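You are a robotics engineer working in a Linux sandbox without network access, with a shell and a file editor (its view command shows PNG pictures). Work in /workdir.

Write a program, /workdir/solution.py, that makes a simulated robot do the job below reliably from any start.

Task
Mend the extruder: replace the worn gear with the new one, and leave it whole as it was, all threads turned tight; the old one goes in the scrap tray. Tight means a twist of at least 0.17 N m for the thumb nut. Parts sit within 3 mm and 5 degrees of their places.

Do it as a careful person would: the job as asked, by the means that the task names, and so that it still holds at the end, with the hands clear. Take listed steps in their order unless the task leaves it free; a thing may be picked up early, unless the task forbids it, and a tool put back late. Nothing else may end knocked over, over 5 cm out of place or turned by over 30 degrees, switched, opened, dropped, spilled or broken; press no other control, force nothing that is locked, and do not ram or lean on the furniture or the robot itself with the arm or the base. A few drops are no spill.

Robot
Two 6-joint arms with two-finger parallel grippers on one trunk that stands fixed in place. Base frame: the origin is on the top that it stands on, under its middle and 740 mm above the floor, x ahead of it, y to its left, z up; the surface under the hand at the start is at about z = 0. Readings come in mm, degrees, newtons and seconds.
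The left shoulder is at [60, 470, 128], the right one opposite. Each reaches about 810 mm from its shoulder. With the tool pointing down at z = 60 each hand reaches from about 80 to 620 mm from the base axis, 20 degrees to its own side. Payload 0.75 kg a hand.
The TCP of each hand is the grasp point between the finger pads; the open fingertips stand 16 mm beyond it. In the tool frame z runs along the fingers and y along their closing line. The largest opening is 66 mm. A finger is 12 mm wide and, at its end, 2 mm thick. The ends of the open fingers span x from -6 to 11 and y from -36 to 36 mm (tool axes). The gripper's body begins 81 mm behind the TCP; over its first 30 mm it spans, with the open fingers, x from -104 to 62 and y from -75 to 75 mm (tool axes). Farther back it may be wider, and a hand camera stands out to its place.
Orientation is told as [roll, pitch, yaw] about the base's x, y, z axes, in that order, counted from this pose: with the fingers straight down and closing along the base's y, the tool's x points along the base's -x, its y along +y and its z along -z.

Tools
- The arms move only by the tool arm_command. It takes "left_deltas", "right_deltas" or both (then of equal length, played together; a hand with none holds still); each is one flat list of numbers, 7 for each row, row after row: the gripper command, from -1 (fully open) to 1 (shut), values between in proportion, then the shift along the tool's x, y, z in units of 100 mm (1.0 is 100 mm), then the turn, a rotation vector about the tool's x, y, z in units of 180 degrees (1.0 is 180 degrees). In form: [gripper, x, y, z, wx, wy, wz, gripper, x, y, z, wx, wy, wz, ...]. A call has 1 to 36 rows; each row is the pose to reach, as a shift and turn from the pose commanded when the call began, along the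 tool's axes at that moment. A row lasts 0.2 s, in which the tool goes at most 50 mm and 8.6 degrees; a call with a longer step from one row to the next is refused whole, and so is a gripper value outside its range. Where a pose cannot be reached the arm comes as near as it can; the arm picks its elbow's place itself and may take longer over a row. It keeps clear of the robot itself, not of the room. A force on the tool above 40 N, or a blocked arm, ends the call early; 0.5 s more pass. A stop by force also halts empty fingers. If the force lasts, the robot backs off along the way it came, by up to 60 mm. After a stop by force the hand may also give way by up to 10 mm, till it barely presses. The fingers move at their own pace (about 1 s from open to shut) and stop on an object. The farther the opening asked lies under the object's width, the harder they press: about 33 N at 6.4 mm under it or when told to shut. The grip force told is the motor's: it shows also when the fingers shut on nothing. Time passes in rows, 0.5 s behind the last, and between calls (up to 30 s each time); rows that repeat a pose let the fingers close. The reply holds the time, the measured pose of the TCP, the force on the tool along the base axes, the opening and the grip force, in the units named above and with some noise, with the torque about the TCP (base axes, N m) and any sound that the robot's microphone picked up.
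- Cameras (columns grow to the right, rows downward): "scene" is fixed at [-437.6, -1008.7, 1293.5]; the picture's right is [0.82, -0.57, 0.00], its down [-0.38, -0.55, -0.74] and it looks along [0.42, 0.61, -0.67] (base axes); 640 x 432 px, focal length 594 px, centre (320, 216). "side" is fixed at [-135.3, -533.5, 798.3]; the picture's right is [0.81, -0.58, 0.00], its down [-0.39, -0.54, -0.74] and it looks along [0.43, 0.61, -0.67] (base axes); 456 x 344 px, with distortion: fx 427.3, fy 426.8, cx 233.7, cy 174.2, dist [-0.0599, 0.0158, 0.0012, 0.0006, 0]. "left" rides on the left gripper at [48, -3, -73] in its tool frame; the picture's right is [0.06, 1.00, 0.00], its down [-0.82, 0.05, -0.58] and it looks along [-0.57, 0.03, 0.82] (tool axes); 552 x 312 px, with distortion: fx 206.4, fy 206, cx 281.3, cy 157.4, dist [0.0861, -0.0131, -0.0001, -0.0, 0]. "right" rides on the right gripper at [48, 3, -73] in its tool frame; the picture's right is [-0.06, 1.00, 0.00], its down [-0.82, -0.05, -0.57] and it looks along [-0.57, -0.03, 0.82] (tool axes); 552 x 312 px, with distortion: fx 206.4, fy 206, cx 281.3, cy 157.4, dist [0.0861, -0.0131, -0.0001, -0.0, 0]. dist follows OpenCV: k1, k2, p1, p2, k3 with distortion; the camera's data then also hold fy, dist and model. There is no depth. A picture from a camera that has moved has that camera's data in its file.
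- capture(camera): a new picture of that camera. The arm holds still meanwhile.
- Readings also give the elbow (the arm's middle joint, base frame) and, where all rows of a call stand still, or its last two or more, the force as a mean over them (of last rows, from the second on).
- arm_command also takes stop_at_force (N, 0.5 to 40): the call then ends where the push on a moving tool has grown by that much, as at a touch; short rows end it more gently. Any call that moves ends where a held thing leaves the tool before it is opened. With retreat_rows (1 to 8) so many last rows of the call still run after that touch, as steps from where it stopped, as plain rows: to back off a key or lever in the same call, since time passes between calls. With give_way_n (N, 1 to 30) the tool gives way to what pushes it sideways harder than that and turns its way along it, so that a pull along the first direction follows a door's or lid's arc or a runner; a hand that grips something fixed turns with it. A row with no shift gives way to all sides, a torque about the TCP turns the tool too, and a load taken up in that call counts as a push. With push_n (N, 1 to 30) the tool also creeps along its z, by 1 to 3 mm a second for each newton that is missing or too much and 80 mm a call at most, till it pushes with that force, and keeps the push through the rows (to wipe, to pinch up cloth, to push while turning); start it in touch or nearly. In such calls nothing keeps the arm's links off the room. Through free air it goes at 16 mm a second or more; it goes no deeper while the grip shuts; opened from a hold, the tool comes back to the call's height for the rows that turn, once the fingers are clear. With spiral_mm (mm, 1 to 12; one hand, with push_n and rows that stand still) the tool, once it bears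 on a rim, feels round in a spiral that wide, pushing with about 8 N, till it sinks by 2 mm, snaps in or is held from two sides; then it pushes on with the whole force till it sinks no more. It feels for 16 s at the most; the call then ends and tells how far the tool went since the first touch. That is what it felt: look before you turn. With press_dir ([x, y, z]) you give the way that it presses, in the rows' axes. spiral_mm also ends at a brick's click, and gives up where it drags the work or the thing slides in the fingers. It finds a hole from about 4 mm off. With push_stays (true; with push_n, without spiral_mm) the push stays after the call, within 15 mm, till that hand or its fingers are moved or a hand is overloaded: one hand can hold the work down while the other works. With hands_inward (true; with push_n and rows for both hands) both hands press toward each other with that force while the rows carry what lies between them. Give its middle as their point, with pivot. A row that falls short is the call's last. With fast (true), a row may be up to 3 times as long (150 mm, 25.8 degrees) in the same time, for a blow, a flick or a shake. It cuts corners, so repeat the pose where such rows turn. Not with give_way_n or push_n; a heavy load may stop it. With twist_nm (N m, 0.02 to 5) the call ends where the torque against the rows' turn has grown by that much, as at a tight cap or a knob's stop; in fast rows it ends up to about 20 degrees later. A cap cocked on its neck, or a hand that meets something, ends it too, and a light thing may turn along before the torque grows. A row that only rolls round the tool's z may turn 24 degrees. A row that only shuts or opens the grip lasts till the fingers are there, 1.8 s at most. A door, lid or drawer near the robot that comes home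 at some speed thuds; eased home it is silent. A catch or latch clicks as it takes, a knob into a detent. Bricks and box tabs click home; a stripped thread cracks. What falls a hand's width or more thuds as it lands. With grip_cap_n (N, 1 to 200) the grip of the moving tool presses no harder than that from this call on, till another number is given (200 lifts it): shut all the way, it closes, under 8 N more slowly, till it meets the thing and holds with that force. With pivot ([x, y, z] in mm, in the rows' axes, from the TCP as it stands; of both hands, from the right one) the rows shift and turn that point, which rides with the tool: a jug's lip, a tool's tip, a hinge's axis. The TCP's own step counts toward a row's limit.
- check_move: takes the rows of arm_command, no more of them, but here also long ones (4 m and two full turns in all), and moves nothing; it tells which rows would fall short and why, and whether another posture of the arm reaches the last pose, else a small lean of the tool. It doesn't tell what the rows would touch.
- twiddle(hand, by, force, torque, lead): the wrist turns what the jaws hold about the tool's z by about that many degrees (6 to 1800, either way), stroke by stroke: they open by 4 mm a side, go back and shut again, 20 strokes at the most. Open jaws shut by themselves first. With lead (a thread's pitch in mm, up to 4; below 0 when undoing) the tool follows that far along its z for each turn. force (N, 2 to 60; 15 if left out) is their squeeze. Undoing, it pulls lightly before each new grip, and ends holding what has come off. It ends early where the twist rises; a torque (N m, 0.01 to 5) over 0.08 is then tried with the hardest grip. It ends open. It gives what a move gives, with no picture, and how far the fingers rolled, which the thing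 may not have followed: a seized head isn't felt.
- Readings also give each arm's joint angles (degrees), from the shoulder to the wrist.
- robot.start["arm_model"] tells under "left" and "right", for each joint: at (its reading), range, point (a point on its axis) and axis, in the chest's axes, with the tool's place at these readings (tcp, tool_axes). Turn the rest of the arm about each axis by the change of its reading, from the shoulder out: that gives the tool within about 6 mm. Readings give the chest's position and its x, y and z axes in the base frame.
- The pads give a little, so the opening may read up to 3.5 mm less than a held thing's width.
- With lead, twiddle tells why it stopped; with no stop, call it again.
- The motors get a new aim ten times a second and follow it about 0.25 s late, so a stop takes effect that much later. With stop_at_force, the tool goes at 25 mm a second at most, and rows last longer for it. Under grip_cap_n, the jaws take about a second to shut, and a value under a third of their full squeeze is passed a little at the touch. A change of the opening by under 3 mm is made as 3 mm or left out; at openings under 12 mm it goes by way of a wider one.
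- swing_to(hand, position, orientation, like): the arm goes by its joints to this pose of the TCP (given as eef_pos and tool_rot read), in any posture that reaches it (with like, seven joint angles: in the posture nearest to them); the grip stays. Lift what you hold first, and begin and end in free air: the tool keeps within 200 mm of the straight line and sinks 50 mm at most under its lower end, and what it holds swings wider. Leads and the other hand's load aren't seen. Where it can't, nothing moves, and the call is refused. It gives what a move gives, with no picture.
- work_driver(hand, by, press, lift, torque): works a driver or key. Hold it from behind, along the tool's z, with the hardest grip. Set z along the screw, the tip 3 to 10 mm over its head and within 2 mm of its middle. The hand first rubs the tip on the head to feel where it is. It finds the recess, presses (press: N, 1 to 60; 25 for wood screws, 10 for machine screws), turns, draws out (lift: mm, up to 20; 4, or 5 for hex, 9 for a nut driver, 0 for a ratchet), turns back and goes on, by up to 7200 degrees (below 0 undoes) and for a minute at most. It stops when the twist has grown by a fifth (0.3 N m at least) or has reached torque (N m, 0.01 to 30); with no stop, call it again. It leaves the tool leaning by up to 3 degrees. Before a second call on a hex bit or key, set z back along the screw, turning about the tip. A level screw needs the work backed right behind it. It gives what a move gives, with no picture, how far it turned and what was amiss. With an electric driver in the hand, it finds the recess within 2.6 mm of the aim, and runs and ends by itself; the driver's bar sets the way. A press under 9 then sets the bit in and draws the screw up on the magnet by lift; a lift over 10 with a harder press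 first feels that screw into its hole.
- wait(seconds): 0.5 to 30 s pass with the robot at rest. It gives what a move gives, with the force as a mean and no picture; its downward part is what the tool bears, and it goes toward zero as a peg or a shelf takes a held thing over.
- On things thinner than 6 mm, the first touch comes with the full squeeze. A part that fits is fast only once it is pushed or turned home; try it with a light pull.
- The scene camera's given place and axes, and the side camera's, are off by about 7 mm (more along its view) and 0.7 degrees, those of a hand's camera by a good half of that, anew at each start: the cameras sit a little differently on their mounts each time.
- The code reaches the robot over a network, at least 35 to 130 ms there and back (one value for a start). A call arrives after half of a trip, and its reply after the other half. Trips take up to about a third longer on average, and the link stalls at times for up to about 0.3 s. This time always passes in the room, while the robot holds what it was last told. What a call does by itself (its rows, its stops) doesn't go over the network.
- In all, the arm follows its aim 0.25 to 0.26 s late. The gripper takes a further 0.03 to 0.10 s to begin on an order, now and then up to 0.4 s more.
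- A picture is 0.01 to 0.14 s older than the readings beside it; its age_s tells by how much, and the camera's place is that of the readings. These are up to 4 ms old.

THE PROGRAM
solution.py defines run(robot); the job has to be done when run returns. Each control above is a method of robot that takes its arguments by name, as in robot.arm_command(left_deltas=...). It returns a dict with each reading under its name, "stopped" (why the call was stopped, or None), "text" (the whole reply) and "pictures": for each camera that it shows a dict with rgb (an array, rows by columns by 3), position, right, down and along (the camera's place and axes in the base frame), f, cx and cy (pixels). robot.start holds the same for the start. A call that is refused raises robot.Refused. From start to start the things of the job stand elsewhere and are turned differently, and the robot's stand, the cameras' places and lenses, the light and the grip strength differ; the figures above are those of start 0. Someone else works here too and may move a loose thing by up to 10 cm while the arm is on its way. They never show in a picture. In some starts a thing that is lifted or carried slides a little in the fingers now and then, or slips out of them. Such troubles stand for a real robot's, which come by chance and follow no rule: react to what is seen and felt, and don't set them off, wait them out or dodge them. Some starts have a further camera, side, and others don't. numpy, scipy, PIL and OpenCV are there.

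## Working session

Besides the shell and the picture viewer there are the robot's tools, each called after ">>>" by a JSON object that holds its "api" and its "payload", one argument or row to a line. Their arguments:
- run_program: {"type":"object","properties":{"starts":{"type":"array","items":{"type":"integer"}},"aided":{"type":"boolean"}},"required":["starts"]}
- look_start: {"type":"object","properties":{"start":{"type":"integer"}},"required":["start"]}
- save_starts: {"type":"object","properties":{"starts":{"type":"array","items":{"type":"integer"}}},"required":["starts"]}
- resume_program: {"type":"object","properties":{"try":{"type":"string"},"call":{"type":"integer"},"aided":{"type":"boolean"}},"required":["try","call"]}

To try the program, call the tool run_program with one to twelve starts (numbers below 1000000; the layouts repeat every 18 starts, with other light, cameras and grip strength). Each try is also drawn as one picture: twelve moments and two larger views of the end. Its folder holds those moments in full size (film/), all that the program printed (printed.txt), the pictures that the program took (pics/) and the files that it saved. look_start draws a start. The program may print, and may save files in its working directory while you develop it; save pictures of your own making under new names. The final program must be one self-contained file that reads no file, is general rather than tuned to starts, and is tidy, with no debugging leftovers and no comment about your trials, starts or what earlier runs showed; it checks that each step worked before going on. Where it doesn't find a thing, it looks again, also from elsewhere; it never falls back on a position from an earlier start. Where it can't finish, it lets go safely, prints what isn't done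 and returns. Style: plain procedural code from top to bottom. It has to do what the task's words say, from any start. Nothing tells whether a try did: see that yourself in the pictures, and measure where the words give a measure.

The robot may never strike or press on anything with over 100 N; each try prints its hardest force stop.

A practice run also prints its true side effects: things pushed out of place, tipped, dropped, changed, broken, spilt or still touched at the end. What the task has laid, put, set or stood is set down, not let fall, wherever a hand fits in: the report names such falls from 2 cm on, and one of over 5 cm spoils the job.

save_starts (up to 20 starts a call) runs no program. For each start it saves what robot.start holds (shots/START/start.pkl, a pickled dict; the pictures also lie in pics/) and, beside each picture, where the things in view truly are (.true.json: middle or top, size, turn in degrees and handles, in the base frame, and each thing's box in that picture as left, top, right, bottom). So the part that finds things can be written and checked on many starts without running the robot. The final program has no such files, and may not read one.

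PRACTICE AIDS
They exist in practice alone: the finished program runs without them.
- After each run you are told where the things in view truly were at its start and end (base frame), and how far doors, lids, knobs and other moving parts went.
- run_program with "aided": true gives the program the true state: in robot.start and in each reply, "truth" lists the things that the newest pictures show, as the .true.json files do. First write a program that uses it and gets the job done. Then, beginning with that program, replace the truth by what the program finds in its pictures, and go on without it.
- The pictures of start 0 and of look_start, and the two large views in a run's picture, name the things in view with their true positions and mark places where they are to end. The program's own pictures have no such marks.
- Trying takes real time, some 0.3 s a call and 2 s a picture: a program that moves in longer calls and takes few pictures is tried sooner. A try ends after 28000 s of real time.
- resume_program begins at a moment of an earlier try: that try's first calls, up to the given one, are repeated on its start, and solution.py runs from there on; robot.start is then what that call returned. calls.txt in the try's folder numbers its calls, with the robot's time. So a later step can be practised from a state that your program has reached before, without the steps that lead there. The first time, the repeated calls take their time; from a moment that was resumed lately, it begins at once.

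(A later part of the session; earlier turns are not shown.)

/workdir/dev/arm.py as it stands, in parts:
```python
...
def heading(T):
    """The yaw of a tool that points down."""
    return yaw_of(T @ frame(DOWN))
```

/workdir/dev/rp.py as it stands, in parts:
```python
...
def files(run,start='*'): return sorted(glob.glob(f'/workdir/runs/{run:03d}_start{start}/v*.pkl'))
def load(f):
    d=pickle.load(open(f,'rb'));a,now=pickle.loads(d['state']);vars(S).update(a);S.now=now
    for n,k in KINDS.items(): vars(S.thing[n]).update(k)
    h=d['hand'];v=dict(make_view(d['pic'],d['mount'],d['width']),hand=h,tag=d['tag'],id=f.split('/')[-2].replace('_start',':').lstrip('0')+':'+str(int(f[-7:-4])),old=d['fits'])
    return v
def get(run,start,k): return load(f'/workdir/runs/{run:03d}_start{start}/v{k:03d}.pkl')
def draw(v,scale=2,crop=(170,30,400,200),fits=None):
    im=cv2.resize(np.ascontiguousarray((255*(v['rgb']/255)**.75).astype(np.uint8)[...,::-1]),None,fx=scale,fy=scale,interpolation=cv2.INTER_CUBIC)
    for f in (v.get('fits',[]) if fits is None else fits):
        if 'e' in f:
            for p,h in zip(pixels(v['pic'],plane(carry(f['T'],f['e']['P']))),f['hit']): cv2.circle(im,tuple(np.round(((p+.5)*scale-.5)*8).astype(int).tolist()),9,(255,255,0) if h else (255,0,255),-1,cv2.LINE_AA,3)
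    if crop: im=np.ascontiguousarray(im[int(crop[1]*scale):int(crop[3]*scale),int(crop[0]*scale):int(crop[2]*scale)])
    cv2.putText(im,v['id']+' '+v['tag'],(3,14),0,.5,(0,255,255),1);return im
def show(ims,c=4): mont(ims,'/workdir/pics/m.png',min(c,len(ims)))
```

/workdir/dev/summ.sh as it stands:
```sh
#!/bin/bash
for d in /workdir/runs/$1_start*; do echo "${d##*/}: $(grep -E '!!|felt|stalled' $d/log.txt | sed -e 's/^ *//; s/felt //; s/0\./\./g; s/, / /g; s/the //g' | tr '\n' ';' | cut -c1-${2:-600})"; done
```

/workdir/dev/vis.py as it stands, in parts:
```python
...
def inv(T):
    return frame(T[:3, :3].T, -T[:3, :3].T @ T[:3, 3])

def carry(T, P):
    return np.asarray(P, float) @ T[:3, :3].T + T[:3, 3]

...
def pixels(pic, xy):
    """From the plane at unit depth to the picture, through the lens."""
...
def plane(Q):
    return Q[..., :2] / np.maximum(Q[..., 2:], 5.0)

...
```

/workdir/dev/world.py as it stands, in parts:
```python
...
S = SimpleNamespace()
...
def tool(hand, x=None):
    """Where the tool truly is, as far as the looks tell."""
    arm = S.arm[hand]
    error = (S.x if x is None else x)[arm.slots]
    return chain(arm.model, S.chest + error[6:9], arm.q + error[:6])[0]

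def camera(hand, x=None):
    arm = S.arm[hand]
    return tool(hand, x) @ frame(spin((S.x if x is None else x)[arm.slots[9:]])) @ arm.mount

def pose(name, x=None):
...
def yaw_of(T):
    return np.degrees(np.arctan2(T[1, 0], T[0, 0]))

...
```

>>> {"api": "run_program", "payload": {
  "starts": [43,54,55,56,57,58,59,60,61,62,63,64]
}}

```text
start 43: the program ran to its end; ended at 1103 s after 812 calls; force stops 0; side effects: none; picture: runs/039_start43/film.png
truly, at the start (base frame, mm): extruder middle [269.0, 99.0, 50.0], turned -94.0 degrees; new gear middle [369.0, 438.0, 15.0], turned -120.0 degrees; idler lever middle [255.0, 67.0, 73.0], turned -94.0 degrees; extruder cover middle [270.0, 110.0, 83.0], turned -94.0 degrees; thumb nut middle [274.0, 165.0, 93.0], turned -94.0 degrees; thumb nut middle [282.0, 56.0, 92.0], turned -94.0 degrees; feed knob middle [271.0, 124.0, 99.0], turned -94.0 degrees; worn gear middle [269.0, 92.0, 68.0], turned -94.0 degrees; extruder tray top [162.0, -165.0, 4.0], turned -71.0 degrees; extruder leaflet middle [463.0, 48.0, 133.0], turned -86.0 degrees; scrap tray middle [162.0, -165.0, 8.0], turned -71.0 degrees; extruder spares tray middle [369.0, 438.0, 8.0], turned -120.0 degrees
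truly, at the end (base frame, mm): extruder middle [271.0, 98.0, 50.0], turned -95.0 degrees; new gear middle [270.0, 91.0, 68.0], turned 146.0 degrees; idler lever middle [257.0, 65.0, 73.0], turned -94.0 degrees; extruder cover middle [272.0, 108.0, 83.0], turned -95.0 degrees; thumb nut middle [276.0, 164.0, 92.0], turned -75.0 degrees; thumb nut middle [283.0, 55.0, 92.0], turned 46.0 degrees; feed knob middle [273.0, 123.0, 99.0], turned -95.0 degrees; worn gear middle [161.0, -164.0, 15.0], turned 159.0 degrees; extruder tray top [162.0, -165.0, 4.0], turned -71.0 degrees; extruder spares tray middle [369.0, 438.0, 8.0], turned -120.0 degrees; scrap tray middle [162.0, -165.0, 8.0], turned -71.0 degrees; extruder leaflet middle [463.0, 48.0, 133.0], turned -86.0 degrees

start 54: the program ran to its end; ended at 1159 s after 792 calls; force stops 0; side effects: none; picture: runs/039_start54/film.png
truly, at the start (base frame, mm): extruder middle [242.0, 126.0, 50.0], turned -50.0 degrees; new gear middle [309.0, 370.0, 15.0], turned -112.0 degrees; idler lever middle [254.0, 93.0, 73.0], turned -50.0 degrees; extruder cover middle [235.0, 135.0, 83.0], turned -50.0 degrees; thumb nut middle [200.0, 177.0, 93.0], turned -50.0 degrees; thumb nut middle [281.0, 104.0, 92.0], turned -50.0 degrees; feed knob middle [226.0, 146.0, 99.0], turned -50.0 degrees; worn gear middle [246.0, 121.0, 68.0], turned -50.0 degrees; extruder tray top [404.0, -216.0, 4.0], turned -99.0 degrees; extruder spares tray middle [309.0, 370.0, 8.0], turned -112.0 degrees; scrap tray middle [404.0, -216.0, 8.0], turned -99.0 degrees; extruder leaflet middle [579.0, 141.0, 133.0], turned -95.0 degrees; spool stand leaflet middle [575.0, -865.0, 173.0], turned -90.0 degrees
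truly, at the end (base frame, mm): extruder middle [242.0, 127.0, 50.0], turned -50.0 degrees; new gear middle [247.0, 122.0, 68.0], turned -147.0 degrees; idler lever middle [255.0, 93.0, 73.0], turned -50.0 degrees; extruder cover middle [235.0, 134.0, 83.0], turned -50.0 degrees; thumb nut middle [200.0, 178.0, 92.0], turned -161.0 degrees; thumb nut middle [281.0, 105.0, 92.0], turned -53.0 degrees; feed knob middle [226.0, 146.0, 99.0], turned -51.0 degrees; worn gear middle [403.0, -217.0, 15.0], turned -135.0 degrees; extruder tray top [404.0, -216.0, 4.0], turned -99.0 degrees; extruder spares tray middle [309.0, 370.0, 8.0], turned -112.0 degrees; scrap tray middle [404.0, -216.0, 8.0], turned -99.0 degrees; extruder leaflet middle [579.0, 141.0, 133.0], turned -95.0 degrees

start 55: the program ran to its end; ended at 1061 s after 779 calls; force stops 0; side effects: none; picture: runs/039_start55/film.png
truly, at the start (base frame, mm): extruder middle [205.0, 118.0, 50.0], turned -139.0 degrees; new gear middle [329.0, 481.0, 15.0], turned -115.0 degrees; idler lever middle [172.0, 105.0, 73.0], turned -139.0 degrees; extruder cover middle [213.0, 126.0, 83.0], turned -139.0 degrees; thumb nut middle [254.0, 162.0, 93.0], turned -139.0 degrees; thumb nut middle [184.0, 79.0, 92.0], turned -139.0 degrees; feed knob middle [223.0, 135.0, 99.0], turned -139.0 degrees; worn gear middle [199.0, 114.0, 68.0], turned -139.0 degrees; extruder tray top [292.0, -132.0, 4.0], turned -75.0 degrees; extruder spares tray middle [329.0, 481.0, 8.0], turned -115.0 degrees; spool stand leaflet middle [525.0, -815.0, 173.0], turned -90.0 degrees; extruder leaflet middle [531.0, 38.0, 133.0], turned -93.0 degrees; scrap tray middle [292.0, -132.0, 8.0], turned -75.0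 degrees
truly, at the end (base frame, mm): extruder middle [202.0, 120.0, 50.0], turned -140.0 degrees; new gear middle [197.0, 116.0, 68.0], turned 100.0 degrees; idler lever middle [169.0, 107.0, 73.0], turned -140.0 degrees; extruder cover middle [211.0, 127.0, 83.0], turned -140.0 degrees; thumb nut middle [253.0, 162.0, 92.0], turned -161.0 degrees; thumb nut middle [180.0, 81.0, 92.0], turned -26.0 degrees; feed knob middle [221.0, 136.0, 99.0], turned -140.0 degrees; worn gear middle [292.0, -131.0, 15.0], turned -28.0 degrees; extruder tray top [292.0, -132.0, 4.0], turned -75.0 degrees; extruder spares tray middle [329.0, 481.0, 8.0], turned -115.0 degrees; scrap tray middle [292.0, -132.0, 8.0], turned -75.0 degrees; extruder leaflet middle [531.0, 38.0, 133.0], turned -93.0 degrees

start 56: the program ran to its end; ended at 1305 s after 885 calls; force stops 0; side effects: none; picture: runs/039_start56/film.png
truly, at the start (base frame, mm): extruder middle [359.0, 84.0, 50.0], turned -85.0 degrees; new gear middle [266.0, 397.0, 15.0], turned -112.0 degrees; idler lever middle [351.0, 49.0, 73.0], turned -85.0 degrees; extruder cover middle [358.0, 95.0, 83.0], turned -85.0 degrees; thumb nut middle [353.0, 149.0, 93.0], turned -85.0 degrees; thumb nut middle [379.0, 43.0, 92.0], turned -85.0 degrees; feed knob middle [357.0, 109.0, 99.0], turned -85.0 degrees; worn gear middle [360.0, 77.0, 68.0], turned -85.0 degrees; extruder tray top [271.0, -186.0, 4.0], turned -55.0 degrees; scrap tray middle [271.0, -186.0, 8.0], turned -55.0 degrees; extruder spares tray middle [266.0, 397.0, 8.0], turned -112.0 degrees; extruder leaflet middle [610.0, 78.0, 133.0], turned -87.0 degrees
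truly, at the end (base frame, mm): extruder middle [355.0, 83.0, 50.0], turned -89.0 degrees; new gear middle [356.0, 75.0, 68.0], turned 174.0 degrees; idler lever middle [344.0, 49.0, 73.0], turned -89.0 degrees; extruder cover middle [356.0, 93.0, 83.0], turned -89.0 degrees; thumb nut middle [354.0, 149.0, 92.0], turned -24.0 degrees; thumb nut middle [372.0, 41.0, 92.0], turned 44.0 degrees; feed knob middle [355.0, 108.0, 99.0], turned -89.0 degrees; worn gear middle [273.0, -186.0, 15.0], turned -149.0 degrees; extruder tray top [271.0, -186.0, 4.0], turned -55.0 degrees; extruder spares tray middle [266.0, 397.0, 8.0], turned -112.0 degrees; scrap tray middle [271.0, -186.0, 8.0], turned -55.0 degrees

start 57: the program ran to its end; ended at 1164 s after 855 calls; force stops 0; side effects: none; picture: runs/039_start57/film.png
truly, at the start (base frame, mm): extruder middle [220.0, 105.0, 50.0], turned -51.0 degrees; new gear middle [391.0, 348.0, 15.0], turned -91.0 degrees; idler lever middle [232.0, 72.0, 73.0], turned -51.0 degrees; extruder cover middle [213.0, 114.0, 83.0], turned -51.0 degrees; thumb nut middle [179.0, 156.0, 93.0], turned -51.0 degrees; thumb nut middle [259.0, 83.0, 92.0], turned -51.0 degrees; feed knob middle [205.0, 125.0, 99.0], turned -51.0 degrees; worn gear middle [225.0, 100.0, 68.0], turned -51.0 degrees; extruder tray top [249.0, -209.0, 4.0], turned -64.0 degrees; extruder leaflet middle [510.0, -35.0, 133.0], turned -91.0 degrees; scrap tray middle [249.0, -209.0, 8.0], turned -64.0 degrees; extruder spares tray middle [391.0, 348.0, 8.0], turned -91.0 degrees
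truly, at the end (base frame, mm): extruder middle [221.0, 108.0, 50.0], turned -50.0 degrees; new gear middle [225.0, 102.0, 68.0], turned -121.0 degrees; idler lever middle [233.0, 74.0, 73.0], turned -50.0 degrees; extruder cover middle [214.0, 115.0, 83.0], turned -50.0 degrees; thumb nut middle [178.0, 158.0, 92.0], turned 147.0 degrees; thumb nut middle [260.0, 86.0, 92.0], turned -41.0 degrees; feed knob middle [205.0, 127.0, 99.0], turned -51.0 degrees; worn gear middle [247.0, -211.0, 15.0], turned -91.0 degrees; extruder tray top [249.0, -209.0, 4.0], turned -64.0 degrees; scrap tray middle [249.0, -209.0, 8.0], turned -64.0 degrees; extruder spares tray middle [391.0, 348.0, 8.0], turned -91.0 degrees; extruder leaflet middle [510.0, -35.0, 133.0], turned -91.0 degrees

start 58: the program ran to its end; ended at 1300 s after 912 calls; force stops 0; side effects: none; picture: runs/039_start58/film.png
truly, at the start (base frame, mm): extruder middle [310.0, 64.0, 50.0], turned -103.0 degrees; new gear middle [292.0, 386.0, 15.0], turned -89.0 degrees; idler lever middle [291.0, 35.0, 73.0], turned -103.0 degrees; extruder cover middle [313.0, 75.0, 83.0], turned -103.0 degrees; thumb nut middle [325.0, 129.0, 93.0], turned -103.0 degrees; thumb nut middle [317.0, 20.0, 92.0], turned -103.0 degrees; feed knob middle [316.0, 89.0, 99.0], turned -103.0 degrees; worn gear middle [309.0, 58.0, 68.0], turned -103.0 degrees; extruder tray top [434.0, -207.0, 4.0], turned -65.0 degrees; scrap tray middle [434.0, -207.0, 8.0], turned -65.0 degrees; extruder leaflet middle [605.0, 193.0, 133.0], turned -91.0 degrees; extruder spares tray middle [292.0, 386.0, 8.0], turned -89.0 degrees
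truly, at the end (base frame, mm): extruder middle [314.0, 63.0, 50.0], turned -106.0 degrees; new gear middle [313.0, 56.0, 68.0], turned -177.0 degrees; idler lever middle [294.0, 34.0, 73.0], turned -106.0 degrees; extruder cover middle [318.0, 72.0, 83.0], turned -105.0 degrees; thumb nut middle [332.0, 126.0, 92.0], turned -94.0 degrees; thumb nut middle [318.0, 18.0, 92.0], turned -4.0 degrees; feed knob middle [321.0, 87.0, 99.0], turned -105.0 degrees; worn gear middle [444.0, -217.0, 15.0], turned -133.0 degrees; extruder tray top [434.0, -207.0, 4.0], turned -65.0 degrees; extruder spares tray middle [292.0, 386.0, 8.0], turned -89.0 degrees; scrap tray middle [434.0, -207.0, 8.0], turned -65.0 degrees; extruder leaflet middle [605.0, 193.0, 133.0], turned -91.0 degrees

start 59: the program ran to its end; ended at 1167 s after 875 calls; force stops 0; side effects: none; picture: runs/039_start59/film.png
truly, at the start (base frame, mm): extruder middle [263.0, 50.0, 50.0], turned -132.0 degrees; new gear middle [278.0, 418.0, 15.0], turned -90.0 degrees; idler lever middle [231.0, 33.0, 73.0], turned -132.0 degrees; extruder cover middle [270.0, 58.0, 83.0], turned -132.0 degrees; thumb nut middle [307.0, 99.0, 93.0], turned -132.0 degrees; thumb nut middle [246.0, 8.0, 92.0], turned -132.0 degrees; feed knob middle [279.0, 68.0, 99.0], turned -132.0 degrees; worn gear middle [258.0, 45.0, 68.0], turned -132.0 degrees; extruder tray top [283.0, -227.0, 4.0], turned -75.0 degrees; scrap tray middle [283.0, -227.0, 8.0], turned -75.0 degrees; extruder leaflet middle [526.0, 47.0, 133.0], turned -87.0 degrees; extruder spares tray middle [278.0, 418.0, 8.0], turned -90.0 degrees
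truly, at the end (base frame, mm): extruder middle [260.0, 52.0, 50.0], turned -132.0 degrees; new gear middle [255.0, 47.0, 68.0], turned 156.0 degrees; idler lever middle [229.0, 36.0, 73.0], turned -133.0 degrees; extruder cover middle [267.0, 59.0, 83.0], turned -133.0 degrees; thumb nut middle [304.0, 101.0, 92.0], turned -154.0 degrees; thumb nut middle [243.0, 10.0, 92.0], turned -3.0 degrees; feed knob middle [277.0, 71.0, 99.0], turned -162.0 degrees; worn gear middle [280.0, -227.0, 15.0], turned -179.0 degrees; extruder tray top [283.0, -227.0, 4.0], turned -75.0 degrees; extruder spares tray middle [278.0, 418.0, 8.0], turned -90.0 degrees; scrap tray middle [283.0, -227.0, 8.0], turned -75.0 degrees; extruder leaflet middle [526.0, 47.0, 133.0], turned -87.0 degrees

start 60: the program ran to its end; ended at 1192 s after 842 calls; force stops 0; side effects: none; picture: runs/039_start60/film.png
truly, at the start (base frame, mm): extruder middle [305.0, 138.0, 50.0], turned -51.0 degrees; new gear middle [293.0, 402.0, 15.0], turned -88.0 degrees; idler lever middle [316.0, 104.0, 73.0], turned -51.0 degrees; extruder cover middle [298.0, 146.0, 83.0], turned -51.0 degrees; thumb nut middle [264.0, 189.0, 93.0], turned -51.0 degrees; thumb nut middle [344.0, 115.0, 92.0], turned -51.0 degrees; feed knob middle [289.0, 157.0, 99.0], turned -51.0 degrees; worn gear middle [309.0, 132.0, 68.0], turned -51.0 degrees; extruder tray top [303.0, -190.0, 4.0], turned -115.0 degrees; scrap tray middle [303.0, -190.0, 8.0], turned -115.0 degrees; extruder spares tray middle [293.0, 402.0, 8.0], turned -88.0 degrees; extruder leaflet middle [565.0, 146.0, 133.0], turned -94.0 degrees
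truly, at the end (base frame, mm): extruder middle [305.0, 139.0, 50.0], turned -51.0 degrees; new gear middle [310.0, 134.0, 68.0], turned -122.0 degrees; idler lever middle [317.0, 106.0, 73.0], turned -51.0 degrees; extruder cover middle [299.0, 147.0, 83.0], turned -51.0 degrees; thumb nut middle [263.0, 190.0, 92.0], turned 168.0 degrees; thumb nut middle [344.0, 117.0, 92.0], turned 76.0 degrees; feed knob middle [289.0, 159.0, 99.0], turned -51.0 degrees; worn gear middle [303.0, -186.0, 15.0], turned -134.0 degrees; extruder tray top [303.0, -190.0, 4.0], turned -115.0 degrees; extruder spares tray middle [293.0, 402.0, 8.0], turned -88.0 degrees; scrap tray middle [303.0, -190.0, 8.0], turned -115.0 degrees; extruder leaflet middle [565.0, 146.0, 133.0], turned -94.0 degrees

start 61: the program ran to its end; ended at 1193 s after 867 calls; force stops 0; side effects: none; picture: runs/039_start61/film.png
truly, at the start (base frame, mm): extruder middle [269.0, 99.0, 50.0], turned -94.0 degrees; new gear middle [369.0, 438.0, 15.0], turned -120.0 degrees; idler lever middle [255.0, 67.0, 73.0], turned -94.0 degrees; extruder cover middle [270.0, 110.0, 83.0], turned -94.0 degrees; thumb nut middle [274.0, 165.0, 93.0], turned -94.0 degrees; thumb nut middle [282.0, 56.0, 92.0], turned -94.0 degrees; feed knob middle [271.0, 124.0, 99.0], turned -94.0 degrees; worn gear middle [269.0, 93.0, 68.0], turned -94.0 degrees; extruder tray top [162.0, -164.0, 4.0], turned -71.0 degrees; extruder leaflet middle [463.0, 48.0, 133.0], turned -86.0 degrees; extruder spares tray middle [369.0, 438.0, 8.0], turned -120.0 degrees; scrap tray middle [162.0, -164.0, 8.0], turned -71.0 degrees
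truly, at the end (base frame, mm): extruder middle [270.0, 99.0, 50.0], turned -95.0 degrees; new gear middle [270.0, 92.0, 68.0], turned 146.0 degrees; idler lever middle [256.0, 67.0, 73.0], turned -94.0 degrees; extruder cover middle [272.0, 109.0, 83.0], turned -94.0 degrees; thumb nut middle [275.0, 165.0, 92.0], turned -63.0 degrees; thumb nut middle [283.0, 56.0, 92.0], turned 59.0 degrees; feed knob middle [272.0, 124.0, 99.0], turned -95.0 degrees; worn gear middle [160.0, -166.0, 15.0], turned 166.0 degrees; extruder tray top [162.0, -164.0, 4.0], turned -71.0 degrees; extruder spares tray middle [369.0, 438.0, 8.0], turned -120.0 degrees; scrap tray middle [162.0, -164.0, 8.0], turned -71.0 degrees; extruder leaflet middle [463.0, 48.0, 133.0], turned -86.0 degrees

start 62: the program ran to its end; ended at 1218 s after 880 calls; force stops 0; side effects: none; picture: runs/039_start62/film.png
truly, at the start (base frame, mm): extruder middle [350.0, 105.0, 50.0], turned -124.0 degrees; new gear middle [361.0, 426.0, 15.0], turned -63.0 degrees; idler lever middle [321.0, 84.0, 73.0], turned -124.0 degrees; extruder cover middle [356.0, 115.0, 83.0], turned -124.0 degrees; thumb nut middle [386.0, 160.0, 93.0], turned -124.0 degrees; thumb nut middle [340.0, 62.0, 92.0], turned -124.0 degrees; feed knob middle [364.0, 126.0, 99.0], turned -124.0 degrees; worn gear middle [346.0, 100.0, 68.0], turned -124.0 degrees; extruder tray top [319.0, -136.0, 4.0], turned -118.0 degrees; scrap tray middle [319.0, -136.0, 8.0], turned -118.0 degrees; extruder spares tray middle [361.0, 426.0, 8.0], turned -63.0 degrees; extruder leaflet middle [599.0, 121.0, 133.0], turned -93.0 degrees
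truly, at the end (base frame, mm): extruder middle [344.0, 108.0, 50.0], turned -125.0 degrees; new gear middle [340.0, 103.0, 68.0], turned -173.0 degrees; idler lever middle [315.0, 88.0, 73.0], turned -125.0 degrees; extruder cover middle [351.0, 117.0, 83.0], turned -125.0 degrees; thumb nut middle [382.0, 162.0, 92.0], turned -139.0 degrees; thumb nut middle [333.0, 65.0, 92.0], turned -47.0 degrees; feed knob middle [358.0, 129.0, 99.0], turned -124.0 degrees; worn gear middle [319.0, -137.0, 15.0], turned -149.0 degrees; extruder tray top [319.0, -136.0, 4.0], turned -118.0 degrees; extruder spares tray middle [361.0, 426.0, 8.0], turned -63.0 degrees; scrap tray middle [319.0, -136.0, 8.0], turned -118.0 degrees; extruder leaflet middle [599.0, 121.0, 133.0], turned -93.0 degrees

start 63: the program ran to its end; ended at 1204 s after 873 calls; force stops 0; side effects: none; picture: runs/039_start63/film.png
truly, at the start (base frame, mm): extruder middle [248.0, 138.0, 50.0], turned -85.0 degrees; new gear middle [317.0, 374.0, 15.0], turned -80.0 degrees; idler lever middle [239.0, 104.0, 73.0], turned -85.0 degrees; extruder cover middle [248.0, 149.0, 83.0], turned -85.0 degrees; thumb nut middle [243.0, 204.0, 93.0], turned -85.0 degrees; thumb nut middle [268.0, 98.0, 92.0], turned -85.0 degrees; feed knob middle [246.0, 163.0, 99.0], turned -85.0 degrees; worn gear middle [249.0, 132.0, 68.0], turned -85.0 degrees; extruder tray top [262.0, -211.0, 4.0], turned -106.0 degrees; scrap tray middle [262.0, -211.0, 8.0], turned -106.0 degrees; extruder spares tray middle [317.0, 374.0, 8.0], turned -80.0 degrees; extruder leaflet middle [588.0, 142.0, 133.0], turned -98.0 degrees
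truly, at the end (base frame, mm): extruder middle [248.0, 139.0, 50.0], turned -85.0 degrees; new gear middle [249.0, 132.0, 68.0], turned -157.0 degrees; idler lever middle [239.0, 105.0, 73.0], turned -85.0 degrees; extruder cover middle [247.0, 151.0, 83.0], turned -86.0 degrees; thumb nut middle [243.0, 205.0, 92.0], turned -18.0 degrees; thumb nut middle [267.0, 99.0, 92.0], turned 44.0 degrees; feed knob middle [246.0, 164.0, 99.0], turned -86.0 degrees; worn gear middle [258.0, -211.0, 15.0], turned 164.0 degrees; extruder tray top [262.0, -211.0, 4.0], turned -106.0 degrees; extruder spares tray middle [317.0, 374.0, 8.0], turned -80.0 degrees; scrap tray middle [262.0, -211.0, 8.0], turned -106.0 degrees; extruder leaflet middle [588.0, 142.0, 133.0], turned -98.0 degrees

start 64: the program ran to its end; ended at 1117 s after 804 calls; force stops 0; side effects: none; picture: runs/039_start64/film.png
truly, at the start (base frame, mm): extruder middle [221.0, 178.0, 50.0], turned -105.0 degrees; new gear middle [277.0, 433.0, 15.0], turned -69.0 degrees; idler lever middle [201.0, 149.0, 73.0], turned -105.0 degrees; extruder cover middle [223.0, 189.0, 83.0], turned -105.0 degrees; thumb nut middle [237.0, 242.0, 93.0], turned -105.0 degrees; thumb nut middle [225.0, 133.0, 92.0], turned -105.0 degrees; feed knob middle [227.0, 202.0, 99.0], turned -105.0 degrees; worn gear middle [219.0, 171.0, 68.0], turned -105.0 degrees; extruder tray top [406.0, -155.0, 4.0], turned -91.0 degrees; extruder spares tray middle [277.0, 433.0, 8.0], turned -69.0 degrees; extruder leaflet middle [513.0, 223.0, 133.0], turned -86.0 degrees; spool stand leaflet middle [525.0, -815.0, 173.0], turned -90.0 degrees; scrap tray middle [406.0, -155.0, 8.0], turned -91.0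 degrees
truly, at the end (base frame, mm): extruder middle [221.0, 178.0, 50.0], turned -105.0 degrees; new gear middle [219.0, 171.0, 68.0], turned -165.0 degrees; idler lever middle [201.0, 149.0, 73.0], turned -105.0 degrees; extruder cover middle [223.0, 188.0, 83.0], turned -105.0 degrees; thumb nut middle [238.0, 242.0, 92.0], turned -97.0 degrees; thumb nut middle [225.0, 133.0, 92.0], turned -41.0 degrees; feed knob middle [227.0, 202.0, 99.0], turned -120.0 degrees; worn gear middle [402.0, -151.0, 15.0], turned -89.0 degrees; extruder tray top [406.0, -155.0, 4.0], turned -91.0 degrees; extruder spares tray middle [277.0, 433.0, 8.0], turned -69.0 degrees; extruder leaflet middle [513.0, 223.0, 133.0], turned -86.0 degrees; scrap tray middle [406.0, -155.0, 8.0], turned -91.0 degrees
```

```bash
cd /workdir/dev; ./summ.sh 039 500; grep -h leaflet ../runs/039_*/log.txt; cat parts.py; cat ../runs/039_*/printed.txt | head
```

```text
039_start43: [.15 .17 .23 .25 .25];[.24 .28 .28 .35];[.12 .22 .27 .29 .42];
039_start54: [.24 .24 .26 .32 .31];[.14 .1 .15 .18 .24];[.22 .27 .27 .31 .32];stalled [1.1 .7 9.3];
039_start55: !! new gear is not where it was;[.22 .25 .22 .31 .3];[.17 .25 .26 .28 .27];[.29 .3];
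039_start56: !! worn gear is not where it was;[.28 .35];[.15 .12 .16 .22 .23];[.17 .26 .29 .3];
039_start57: !! nut A is not where it was;[.16 .2 .13 .01 .18];[.12 .23 .28 .29 .35];[.19 .25 .29 .34];
039_start58: !! lever is not where it was;[.12 .19 .26 .22 .31];[.28 .36];[.29 .32];!! nut B doesn't sit right;[.25 .27 .23 .05 .14];[.22 .2 .11 .11 .14];[.05 .21 .28 .31];stalled [-.3  .3  8.8];
039_start59: [.19 .23 .26 .25 .19];[.21 .19 .18 .13 .09];[.16 .19 .21 .28 .31];[.16 .12 .04 .14 .16];[.15 .23 .28 .31];
039_start60: [.17 .21 .18 .18 .2];[.19 .27 .33];[.17 .12 .18 .21 .23];[.17 .26 .26 .31 .31];stalled [-.3 -.2  9.1];
039_start61: [.18 .18 .29 .26 .21];[.27 .28 .22 .21 .16];[.09 .14 .25 .33 .37];[.26 .22 .22 .13 .15];[.11 .05 .18 .29 .22];[.27 .31 .36];
039_start62: [.22 .24 .3 .31];[.13 .15 .2 .23 .26];[.2 .24 .3 .35];
039_start63: stalled [ .9  1.1 12.9];!! cover is not where it was;!! nut A slipped out of fingers;[.12 .12 .13 .17 .17];[.16 .2 .29 .3];[.18 .2 .22 .24 .33];[.28 .31];
039_start64: [.11 .23 .23 .27 .23];[.28 .32];stalled [ .   .1 12.2];[.25 .28 .26 .31 .31];stalled [-.1  .   9.2];
   leaflet 5.227049148087942 [365.  40.] 5.0
   leaflet 6.919256448731217 [490. 160.] -5.0
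   leaflet 5.812930285112735 [430.  40.] -2.5
   leaflet 5.1940061603442444 [510.  80.] 2.5
   leaflet 5.641905715967839 [420. -30.] 0.0
   leaflet 5.540515042504929 [520. 200.] -2.5
   leaflet 7.313903645417846 [430.  40.] 2.5
   leaflet 5.872788525725054 [475. 150.] -2.5
   leaflet 5.421341418735219 [365.  40.] 5.0
   leaflet 6.4026909215556 [510. 120.] -2.5
   leaflet 5.5629174406982465 [500. 150.] -7.499999999999999
   leaflet 6.511135736784173 [420. 210.] 5.0
# ---------------------------------------------------------------- the things
# The extruder's frame: origin on the table under its middle, x along the base plate. A part's frame has the same
# axes when the part is fitted, and its origin at the bottom of the part where the fingers take it.

STUD_A, STUD_B, SHAFT, PIN, POST = (-66.0, 0.0), (42.0, 16.0), (-25.0, 0.0), (6.8, 0.0), (42.0, -16.0)
FRAME = [slab(-89.7, 89.7, -51.8, 51.8, 0, 9.4, 0.01, "base"), slab(-79.9, 66.1, -28, 28, 48.7, 54.8, 0.01, "deck"),
         slab(-72, 60, -20, 20, 9.4, 48.7, 0.01, "base", edges=False),
         disc(*SHAFT, 7.25, 57.5, 65.5, "brass", pitch=3.8),
         disc(*SHAFT, 3, 65.5, 101, "steel", edges=False), disc(*STUD_A, 9, 55, 80, "deck", edges=False),
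         disc(*STUD_A, 2.5, 80, 97, "steel", edges=False), disc(*STUD_B, 2.5, 79, 97, "steel", edges=False),
         disc(*STUD_B, 4, 55, 79.1, "steel", edges=False), disc(*POST, 4, 55, 79.1, "steel", edges=False)]
TRAY_FLOOR = 4.0
GEAR = dict(size=20, period=0, home=(*PIN, 57.5), entry=19.5, deep=5, tip=9.5, width=12.5, opening=30, yaws=(0, 180))
NUT = dict(shape=[disc(0, 0, 11.5, 0, 12.9, "brass"), disc(0, 0, 3.2, 13, 13, "hole")], size=11, period=0,
           entry=11, deep=7.5, tip=1.5, width=22.5, opening=36, yaws=(90, 270))

# size: how far its edges spread; period: of its outline in yaw, 0 if round; home: its place in the extruder;
# entry: how high over that it meets its pins; deep: the height at which all of them are in; tip: the height of the
# fingertips on it; width and opening: of the jaws; yaws: those of the tool that leave the fingers room.
KINDS = {
    "extruder": dict(shape=FRAME, size=50, period=360),
    "scrap tray": dict(shape=[slab(-80, 80, -80, 80, 16, 16, 12, "red")], size=25, period=90),
    "spares tray": dict(shape=[slab(-80, 80, -80, 80, 16, 16, 12, "tray")], size=25, period=90),
    "knob": dict(shape=[disc(0, 0, 13.65, 0, 17, "green")], size=13, period=0, home=(*SHAFT, 90.3), entry=10.7,
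                 deep=7.5, tip=2, width=26.7, opening=39, yaws=(90, 270)),
    "nut A": dict(NUT, home=(*STUD_A, 86)),
    "nut B": dict(NUT, home=(*STUD_B, 86)),
    "cover": dict(shape=[slab(-66.05, 68.05, -26, 26, 0, 6, 8.3, "orange", [(18.8, 0, 13.8)])], size=35, period=360,
                  home=(-12, 0, 80), entry=21, deep=13, tip=0.3, width=51, opening=64, yaws=(0, 180)),
    "lever": dict(shape=[slab(-9, 9, -28.8, 47, 0, 11.9, 5.3, "blue"), slab(-21, -6, 15, 27, 9.9, 11.9, 0.01, "blue"),
                         disc(-18.3, 21, 8, 2.9, 9.5, "white")], size=16, period=360, home=(42, -21, 67.1),
                  entry=30, deep=8, tip=1.5, width=17, opening=34, yaws=(90, 270)),
    "worn gear": dict(GEAR, size=10, shape=[disc(0, 0, 22.5, 5, 5, "brown", pitch=9, rough=4),
                                            disc(0, 0, 6.7, 5, 21.7, "brown", edges=False),
                                            disc(0, 0, 2.9, 21.8, 21.8, "black")]),
    "new gear": dict(GEAR, shape=[disc(0, 0, 20.8, 8, 8, "white", pitch=4.5), disc(0, 0, 6.7, 8, 21.7, "brass"),
                                  disc(0, 0, 2.9, 21.8, 21.8, "hole")]),
}

# A part as it may lie after a fall. tones: those that it shows from any side; slabs: its body; mouths: those of its
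# holes (x, y, radius, z); holds: where it can be taken (x, y, z, width, yaws of the tool, greatest tilt to be left in).
ANY = range(0, 360, 15)
GEAR_BODY = dict(slabs=[disc(0, 0, 22, 0, 8, ""), disc(0, 0, 6.7, 8, 21.7, "")], mouths=[(0, 0, 3, 0), (0, 0, 3, 21.7)],
                 holds=[(0, 0, 4, 45, ANY, 115), (0, 0, 16, 12.5, ANY, 20)])
NUT_BODY = dict(tones=("brass", "amber", "orange"), slabs=[disc(0, 0, 11.7, 3, 13, ""), disc(0, 0, 6.75, 0, 3, "")],
                mouths=[(0, 0, 2.9, 0), (0, 0, 2.9, 13)], holds=[(0, 0, 8, 22.5, ANY, 115)])
BODIES = {
    "knob": dict(tones=("green", "olive"), slabs=[disc(0, 0, 13.8, 0, 17.5, "")], mouths=[(0, 0, 2.6, 0)],
                 holds=[(0, 0, 8.7, 26.7, ANY, 115)]),
    "nut A": NUT_BODY,
    "nut B": NUT_BODY,
    "cover": dict(tones=("orange", "amber"), slabs=KINDS["cover"]["shape"],
                  mouths=[(*hole, z) for hole in ((18.8, 0, 13.8), (-54, 0, 3), (54, 16, 3), (-13, 0, 3.5))
                          for z in (0, 6)],
                  holds=[(x, 0, 3, 51, (0, 180), 30) for x in (45, 25, 0, -25, -50)] + [(50, 0, 3, 36, (90, 270), 30)]),
    "lever": dict(tones=("blue",), slabs=[*KINDS["lever"]["shape"][:2], slab(-21, -6, 15, 27, 0, 2, 0.01, "blue")],
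                  mouths=[(0, y, 4.3, z) for y in (5, 37) for z in (0, 11.9)],
                  holds=[(0, y, 6, 17, (90, 270), 30) for y in (-17, 0, 38)] + [(-18.3, 21, 6.2, 15.5, (0, 180), 30)]),
    "worn gear": dict(GEAR_BODY, tones=("brown", "black")),
    "new gear": dict(GEAR_BODY, tones=("white", "steel", "dun", "brass")),
}
```

View /workdir/runs/039_start56/film.png

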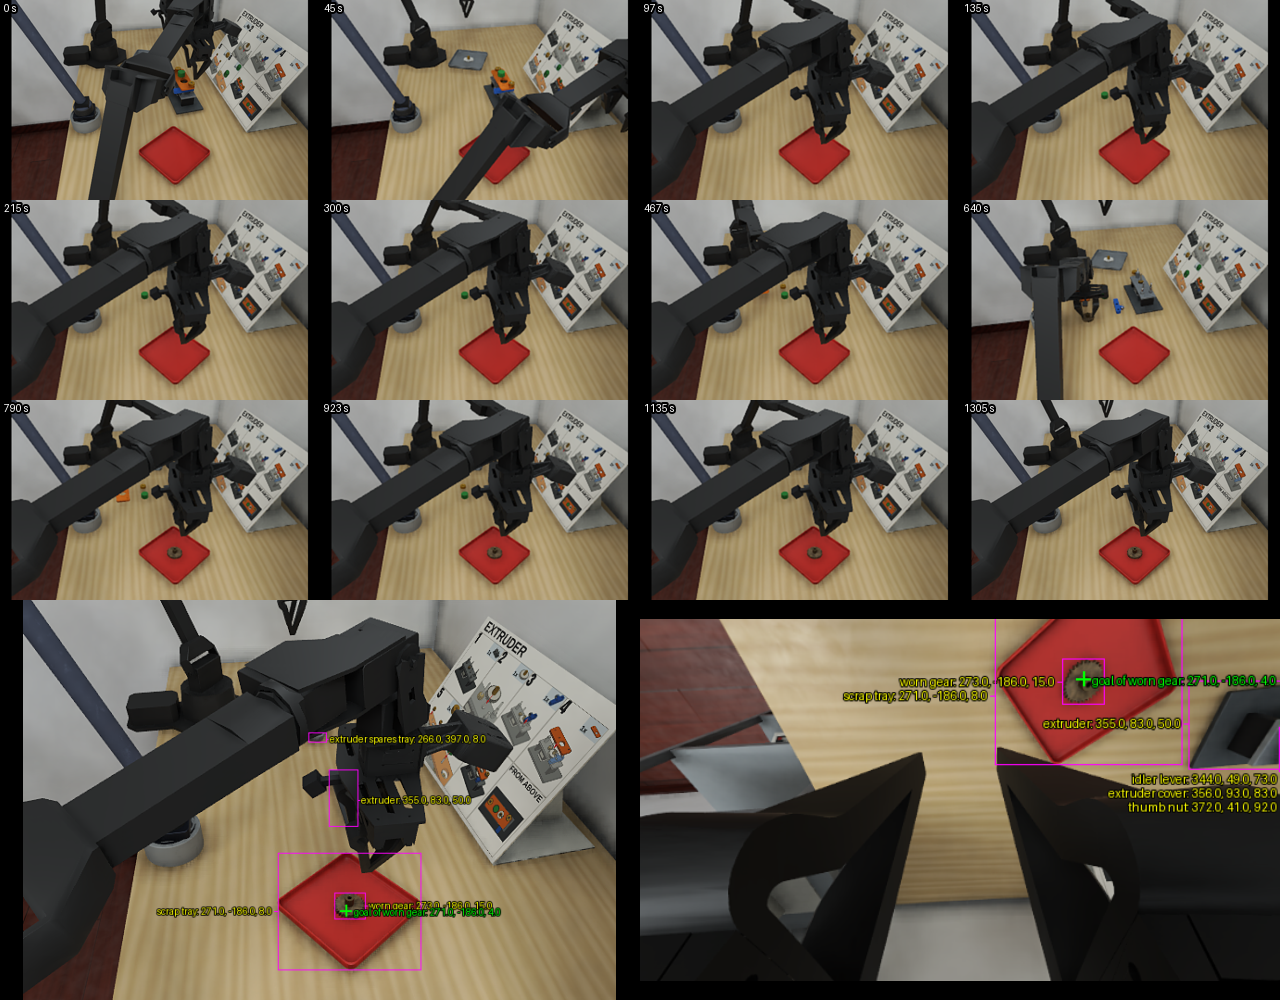

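```bash
cd /workdir/dev; cat > t41.py <<'EOF'
from rp import *
for run,start in ((39,59),(39,64),(39,60)):
    print(start)
    for f in files(run,start):
        d=pickle.load(open(f,'rb'))
        if d['tag']=='knob' or any(1 for _ in ()):
            v=load(f); k=S.thing['knob']
            print('  ',v['id'],k.state,'knob yaw %.1f'%yaw_of(pose('knob')),'rel tool %.1f'%heading(inv(pose('knob'))@tool(v['hand'])),'ext %.1f'%yaw_of(pose('extruder')),pose('knob')[:3,3])
EOF
python3 t41.py
```

```text
59
   39:59:10 left knob yaw -132.2 rel tool 89.8 ext -132.2 [274.37  67.85 112.36]
   39:59:11 left knob yaw 120.5 rel tool 89.8 ext -132.2 [176.09 153.08  35.01]
   39:59:12 loose knob yaw 120.0 rel tool 89.9 ext -132.2 [172.32 153.91   0.  ]
   39:59:137 loose knob yaw 120.0 rel tool 121.6 ext -131.7 [172.2  154.44   0.  ]
   39:59:138 loose knob yaw 120.0 rel tool 121.6 ext -131.7 [172.03 154.59   0.  ]
   39:59:139 loose knob yaw 120.0 rel tool 119.8 ext -131.7 [172.08 154.59   0.  ]
   39:59:140 loose knob yaw 120.0 rel tool 119.8 ext -131.7 [172.09 154.61   0.  ]
   39:59:141 left knob yaw 119.9 rel tool 120.3 ext -131.7 [170.26 159.9   21.95]
   39:59:145 perched knob yaw -131.8 rel tool 89.7 ext -131.8 [271.06  71.18  90.3 ]
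64
   39:64:10 left knob yaw -105.5 rel tool 90.0 ext -105.3 [226.66 203.03 117.16]
   39:64:11 left knob yaw -179.7 rel tool 90.0 ext -105.3 [347.27 157.27  36.27]
   39:64:12 loose knob yaw -179.9 rel tool 89.9 ext -105.3 [346.89 153.71  -0.  ]
   39:64:143 loose knob yaw -179.9 rel tool 91.1 ext -105.1 [346.37 153.73  -0.  ]
   39:64:144 loose knob yaw -179.9 rel tool 91.1 ext -105.2 [346.55 153.79  -0.  ]
   39:64:145 loose knob yaw -179.9 rel tool 90.5 ext -105.2 [346.54 153.77  -0.  ]
   39:64:146 loose knob yaw -179.9 rel tool 90.4 ext -105.2 [346.53 153.77  -0.  ]
   39:64:147 left knob yaw -179.9 rel tool 89.5 ext -105.2 [342.38 158.06  21.  ]
   39:64:152 perched knob yaw -105.3 rel tool 90.8 ext -105.3 [228.17 200.29  90.3 ]
60
   39:60:10 left knob yaw -50.8 rel tool -90.0 ext -50.9 [293.48 159.41 115.74]
   39:60:11 left knob yaw 29.9 rel tool -90.0 ext -50.9 [186.82  93.49  35.88]
   39:60:12 loose knob yaw 29.8 rel tool -89.8 ext -50.9 [185.6   90.44  -0.  ]
   39:60:143 loose knob yaw 29.8 rel tool -88.8 ext -50.4 [185.71  90.26  -0.  ]
   39:60:144 loose knob yaw 29.8 rel tool -88.4 ext -50.3 [185.61  90.07  -0.  ]
   39:60:145 loose knob yaw 29.8 rel tool -89.8 ext -50.3 [185.58  90.08  -0.  ]
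   39:60:146 loose knob yaw 29.8 rel tool -90.2 ext -50.3 [185.57  90.09  -0.  ]
   39:60:147 left knob yaw 30.0 rel tool -89.8 ext -50.3 [184.16  93.55  21.88]
   39:60:152 perched knob yaw -50.3 rel tool -90.2 ext -50.3 [294.5  159.88  90.3 ]
```

```bash
cd /workdir/dev; for s in 43 54 55 56 57 58 59 60 61 62 63 64; do f=../runs/039_start$s/log.txt; echo "$s: $(awk '/== survey_/,/== take_off_knob/' $f | grep -o ' w 2[0-9.]*' | sed 's/ w //' | tr '\n' ' ' | cut -c1-50) || $(awk '/== put_on_nutB/,/== put_on_knob/' $f | grep -o ' w 2[0-9.]*' | sed 's/ w //' | tr '\n' ' '| cut -c1-150)"; done; cat > t42.py <<'EOF'
from rp import *
ims=[]
for run,start,ks in ((39,64,(10,12,146,152)),(39,60,(10,12,146,152))):
    for k in ks:
        v=get(run,start,k); uv=pixels(v['pic'],plane(carry(inv(camera(v['hand']))@pose('knob'),np.array([[0,0,12.]]))))[0]
        x,y=int(uv[0]),int(uv[1]); ims.append(draw(v,4,(x-55,max(y-45,0),x+55,max(y-45,0)+90),[]))
show(ims,4)
EOF
python3 t42.py
```

```text
43: 26.6 26.6 26.6 26.6 26.6 26.6 26.6 26.6 26.6  || 26.6 26.6 26.6 26.6 26.6 26.6 26.6 26.6 26.6 26.6 26.6 26.6 26.6 26.6 26.6 26.6 26.6 
54: 27.0 27.0 27.0 27.0 27.0 27.0 27.0 27.0 27.0  || 27.0 27.0 27.0 27.0 27.0 27.0 27.0 27.0 27.0 27.0 27.0 27.0 27.0 27.0 27.0 27.0 27.0 27.0 27.0 27.0 27.0 27.0 27.0 27.0 27.0 
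55: 26.8 26.8 26.8 26.8 26.8 26.8 26.8 26.8 26.8  || 26.8 26.8 26.8 26.8 26.8 26.8 26.8 26.8 26.8 26.8 26.8 26.8 26.8 26.8 26.8 26.8 26.8 26.8 26.8 
56: 26.6 26.6 26.6 26.6 26.6 26.6 26.6 26.6 26.6 26.6  || 26.6 26.6 26.6 26.6 26.6 26.6 26.6 26.6 26.6 26.6 26.6 26.6 26.6 26.6 26.6 26.6 26.6 
57: 26.9 26.9 26.9 26.9 26.9 26.9 26.9 26.9 26.9 26.9  || 26.9 26.9 26.9 26.9 26.9 26.9 26.9 26.9 26.9 26.9 26.9 26.9 26.9 26.9 26.9 26.9 26.9 26.9 26.9 26.9 26.9 26.9 
58: 26.7 26.7 26.7 26.7 26.7 26.7 26.7 26.7 26.7 26.7  || 26.7 26.7 26.7 26.7 26.7 26.7 26.7 26.7 26.7 26.7 26.7 26.7 26.7 26.7 26.7 26.7 26.7 26.7 26.7 26.7 26.7 26.7 27.0 27.0 
59: 26.8 26.8 26.8 26.8 26.8 26.8 26.8 26.8 26.8 26.8  || 26.8 26.8 26.8 26.8 26.8 26.8 26.8 26.8 26.8 26.8 26.8 26.8 26.8 26.8 26.8 
60: 26.8 26.8 26.8 26.8 26.8 26.8 26.8 26.8 26.8  || 26.8 26.8 26.8 26.8 26.8 26.8 26.8 26.8 26.8 26.8 26.8 26.8 26.8 26.8 26.8 26.8 26.8 26.9 26.9 
61: 26.8 26.8 26.8 26.8 26.8 26.8 26.8 26.8 26.8  || 26.8 26.8 26.8 26.8 26.8 26.8 26.8 26.8 26.8 26.8 26.8 26.8 26.8 26.8 26.8 26.8 26.8 26.8 26.8 26.8 
62: 26.8 26.8 26.8 26.8 26.8 26.8 26.8 26.8 26.8 26.8  || 26.8 26.8 26.8 26.8 26.8 26.8 26.8 26.8 26.8 26.8 26.8 26.8 26.8 26.8 26.8 26.8 26.8 26.8 26.8 26.8 
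63: 27.0 27.0 27.0 27.0 27.0 27.0 27.0 27.0 27.0  || 27.0 27.0 27.0 27.0 27.0 27.0 27.0 27.0 27.0 27.0 27.0 27.0 27.0 27.0 27.0 27.0 27.0 27.0 
64: 26.7 26.7 26.7 26.7 26.1 26.1 26.1 26.1 26.1  || 26.1 26.1 26.1 26.1 26.1 26.1 26.1 26.1 26.1 26.1 26.1 26.1 26.1 26.1 26.1 26.1 26.1 26.1 26.1 26.1 26.1 26.1 
```

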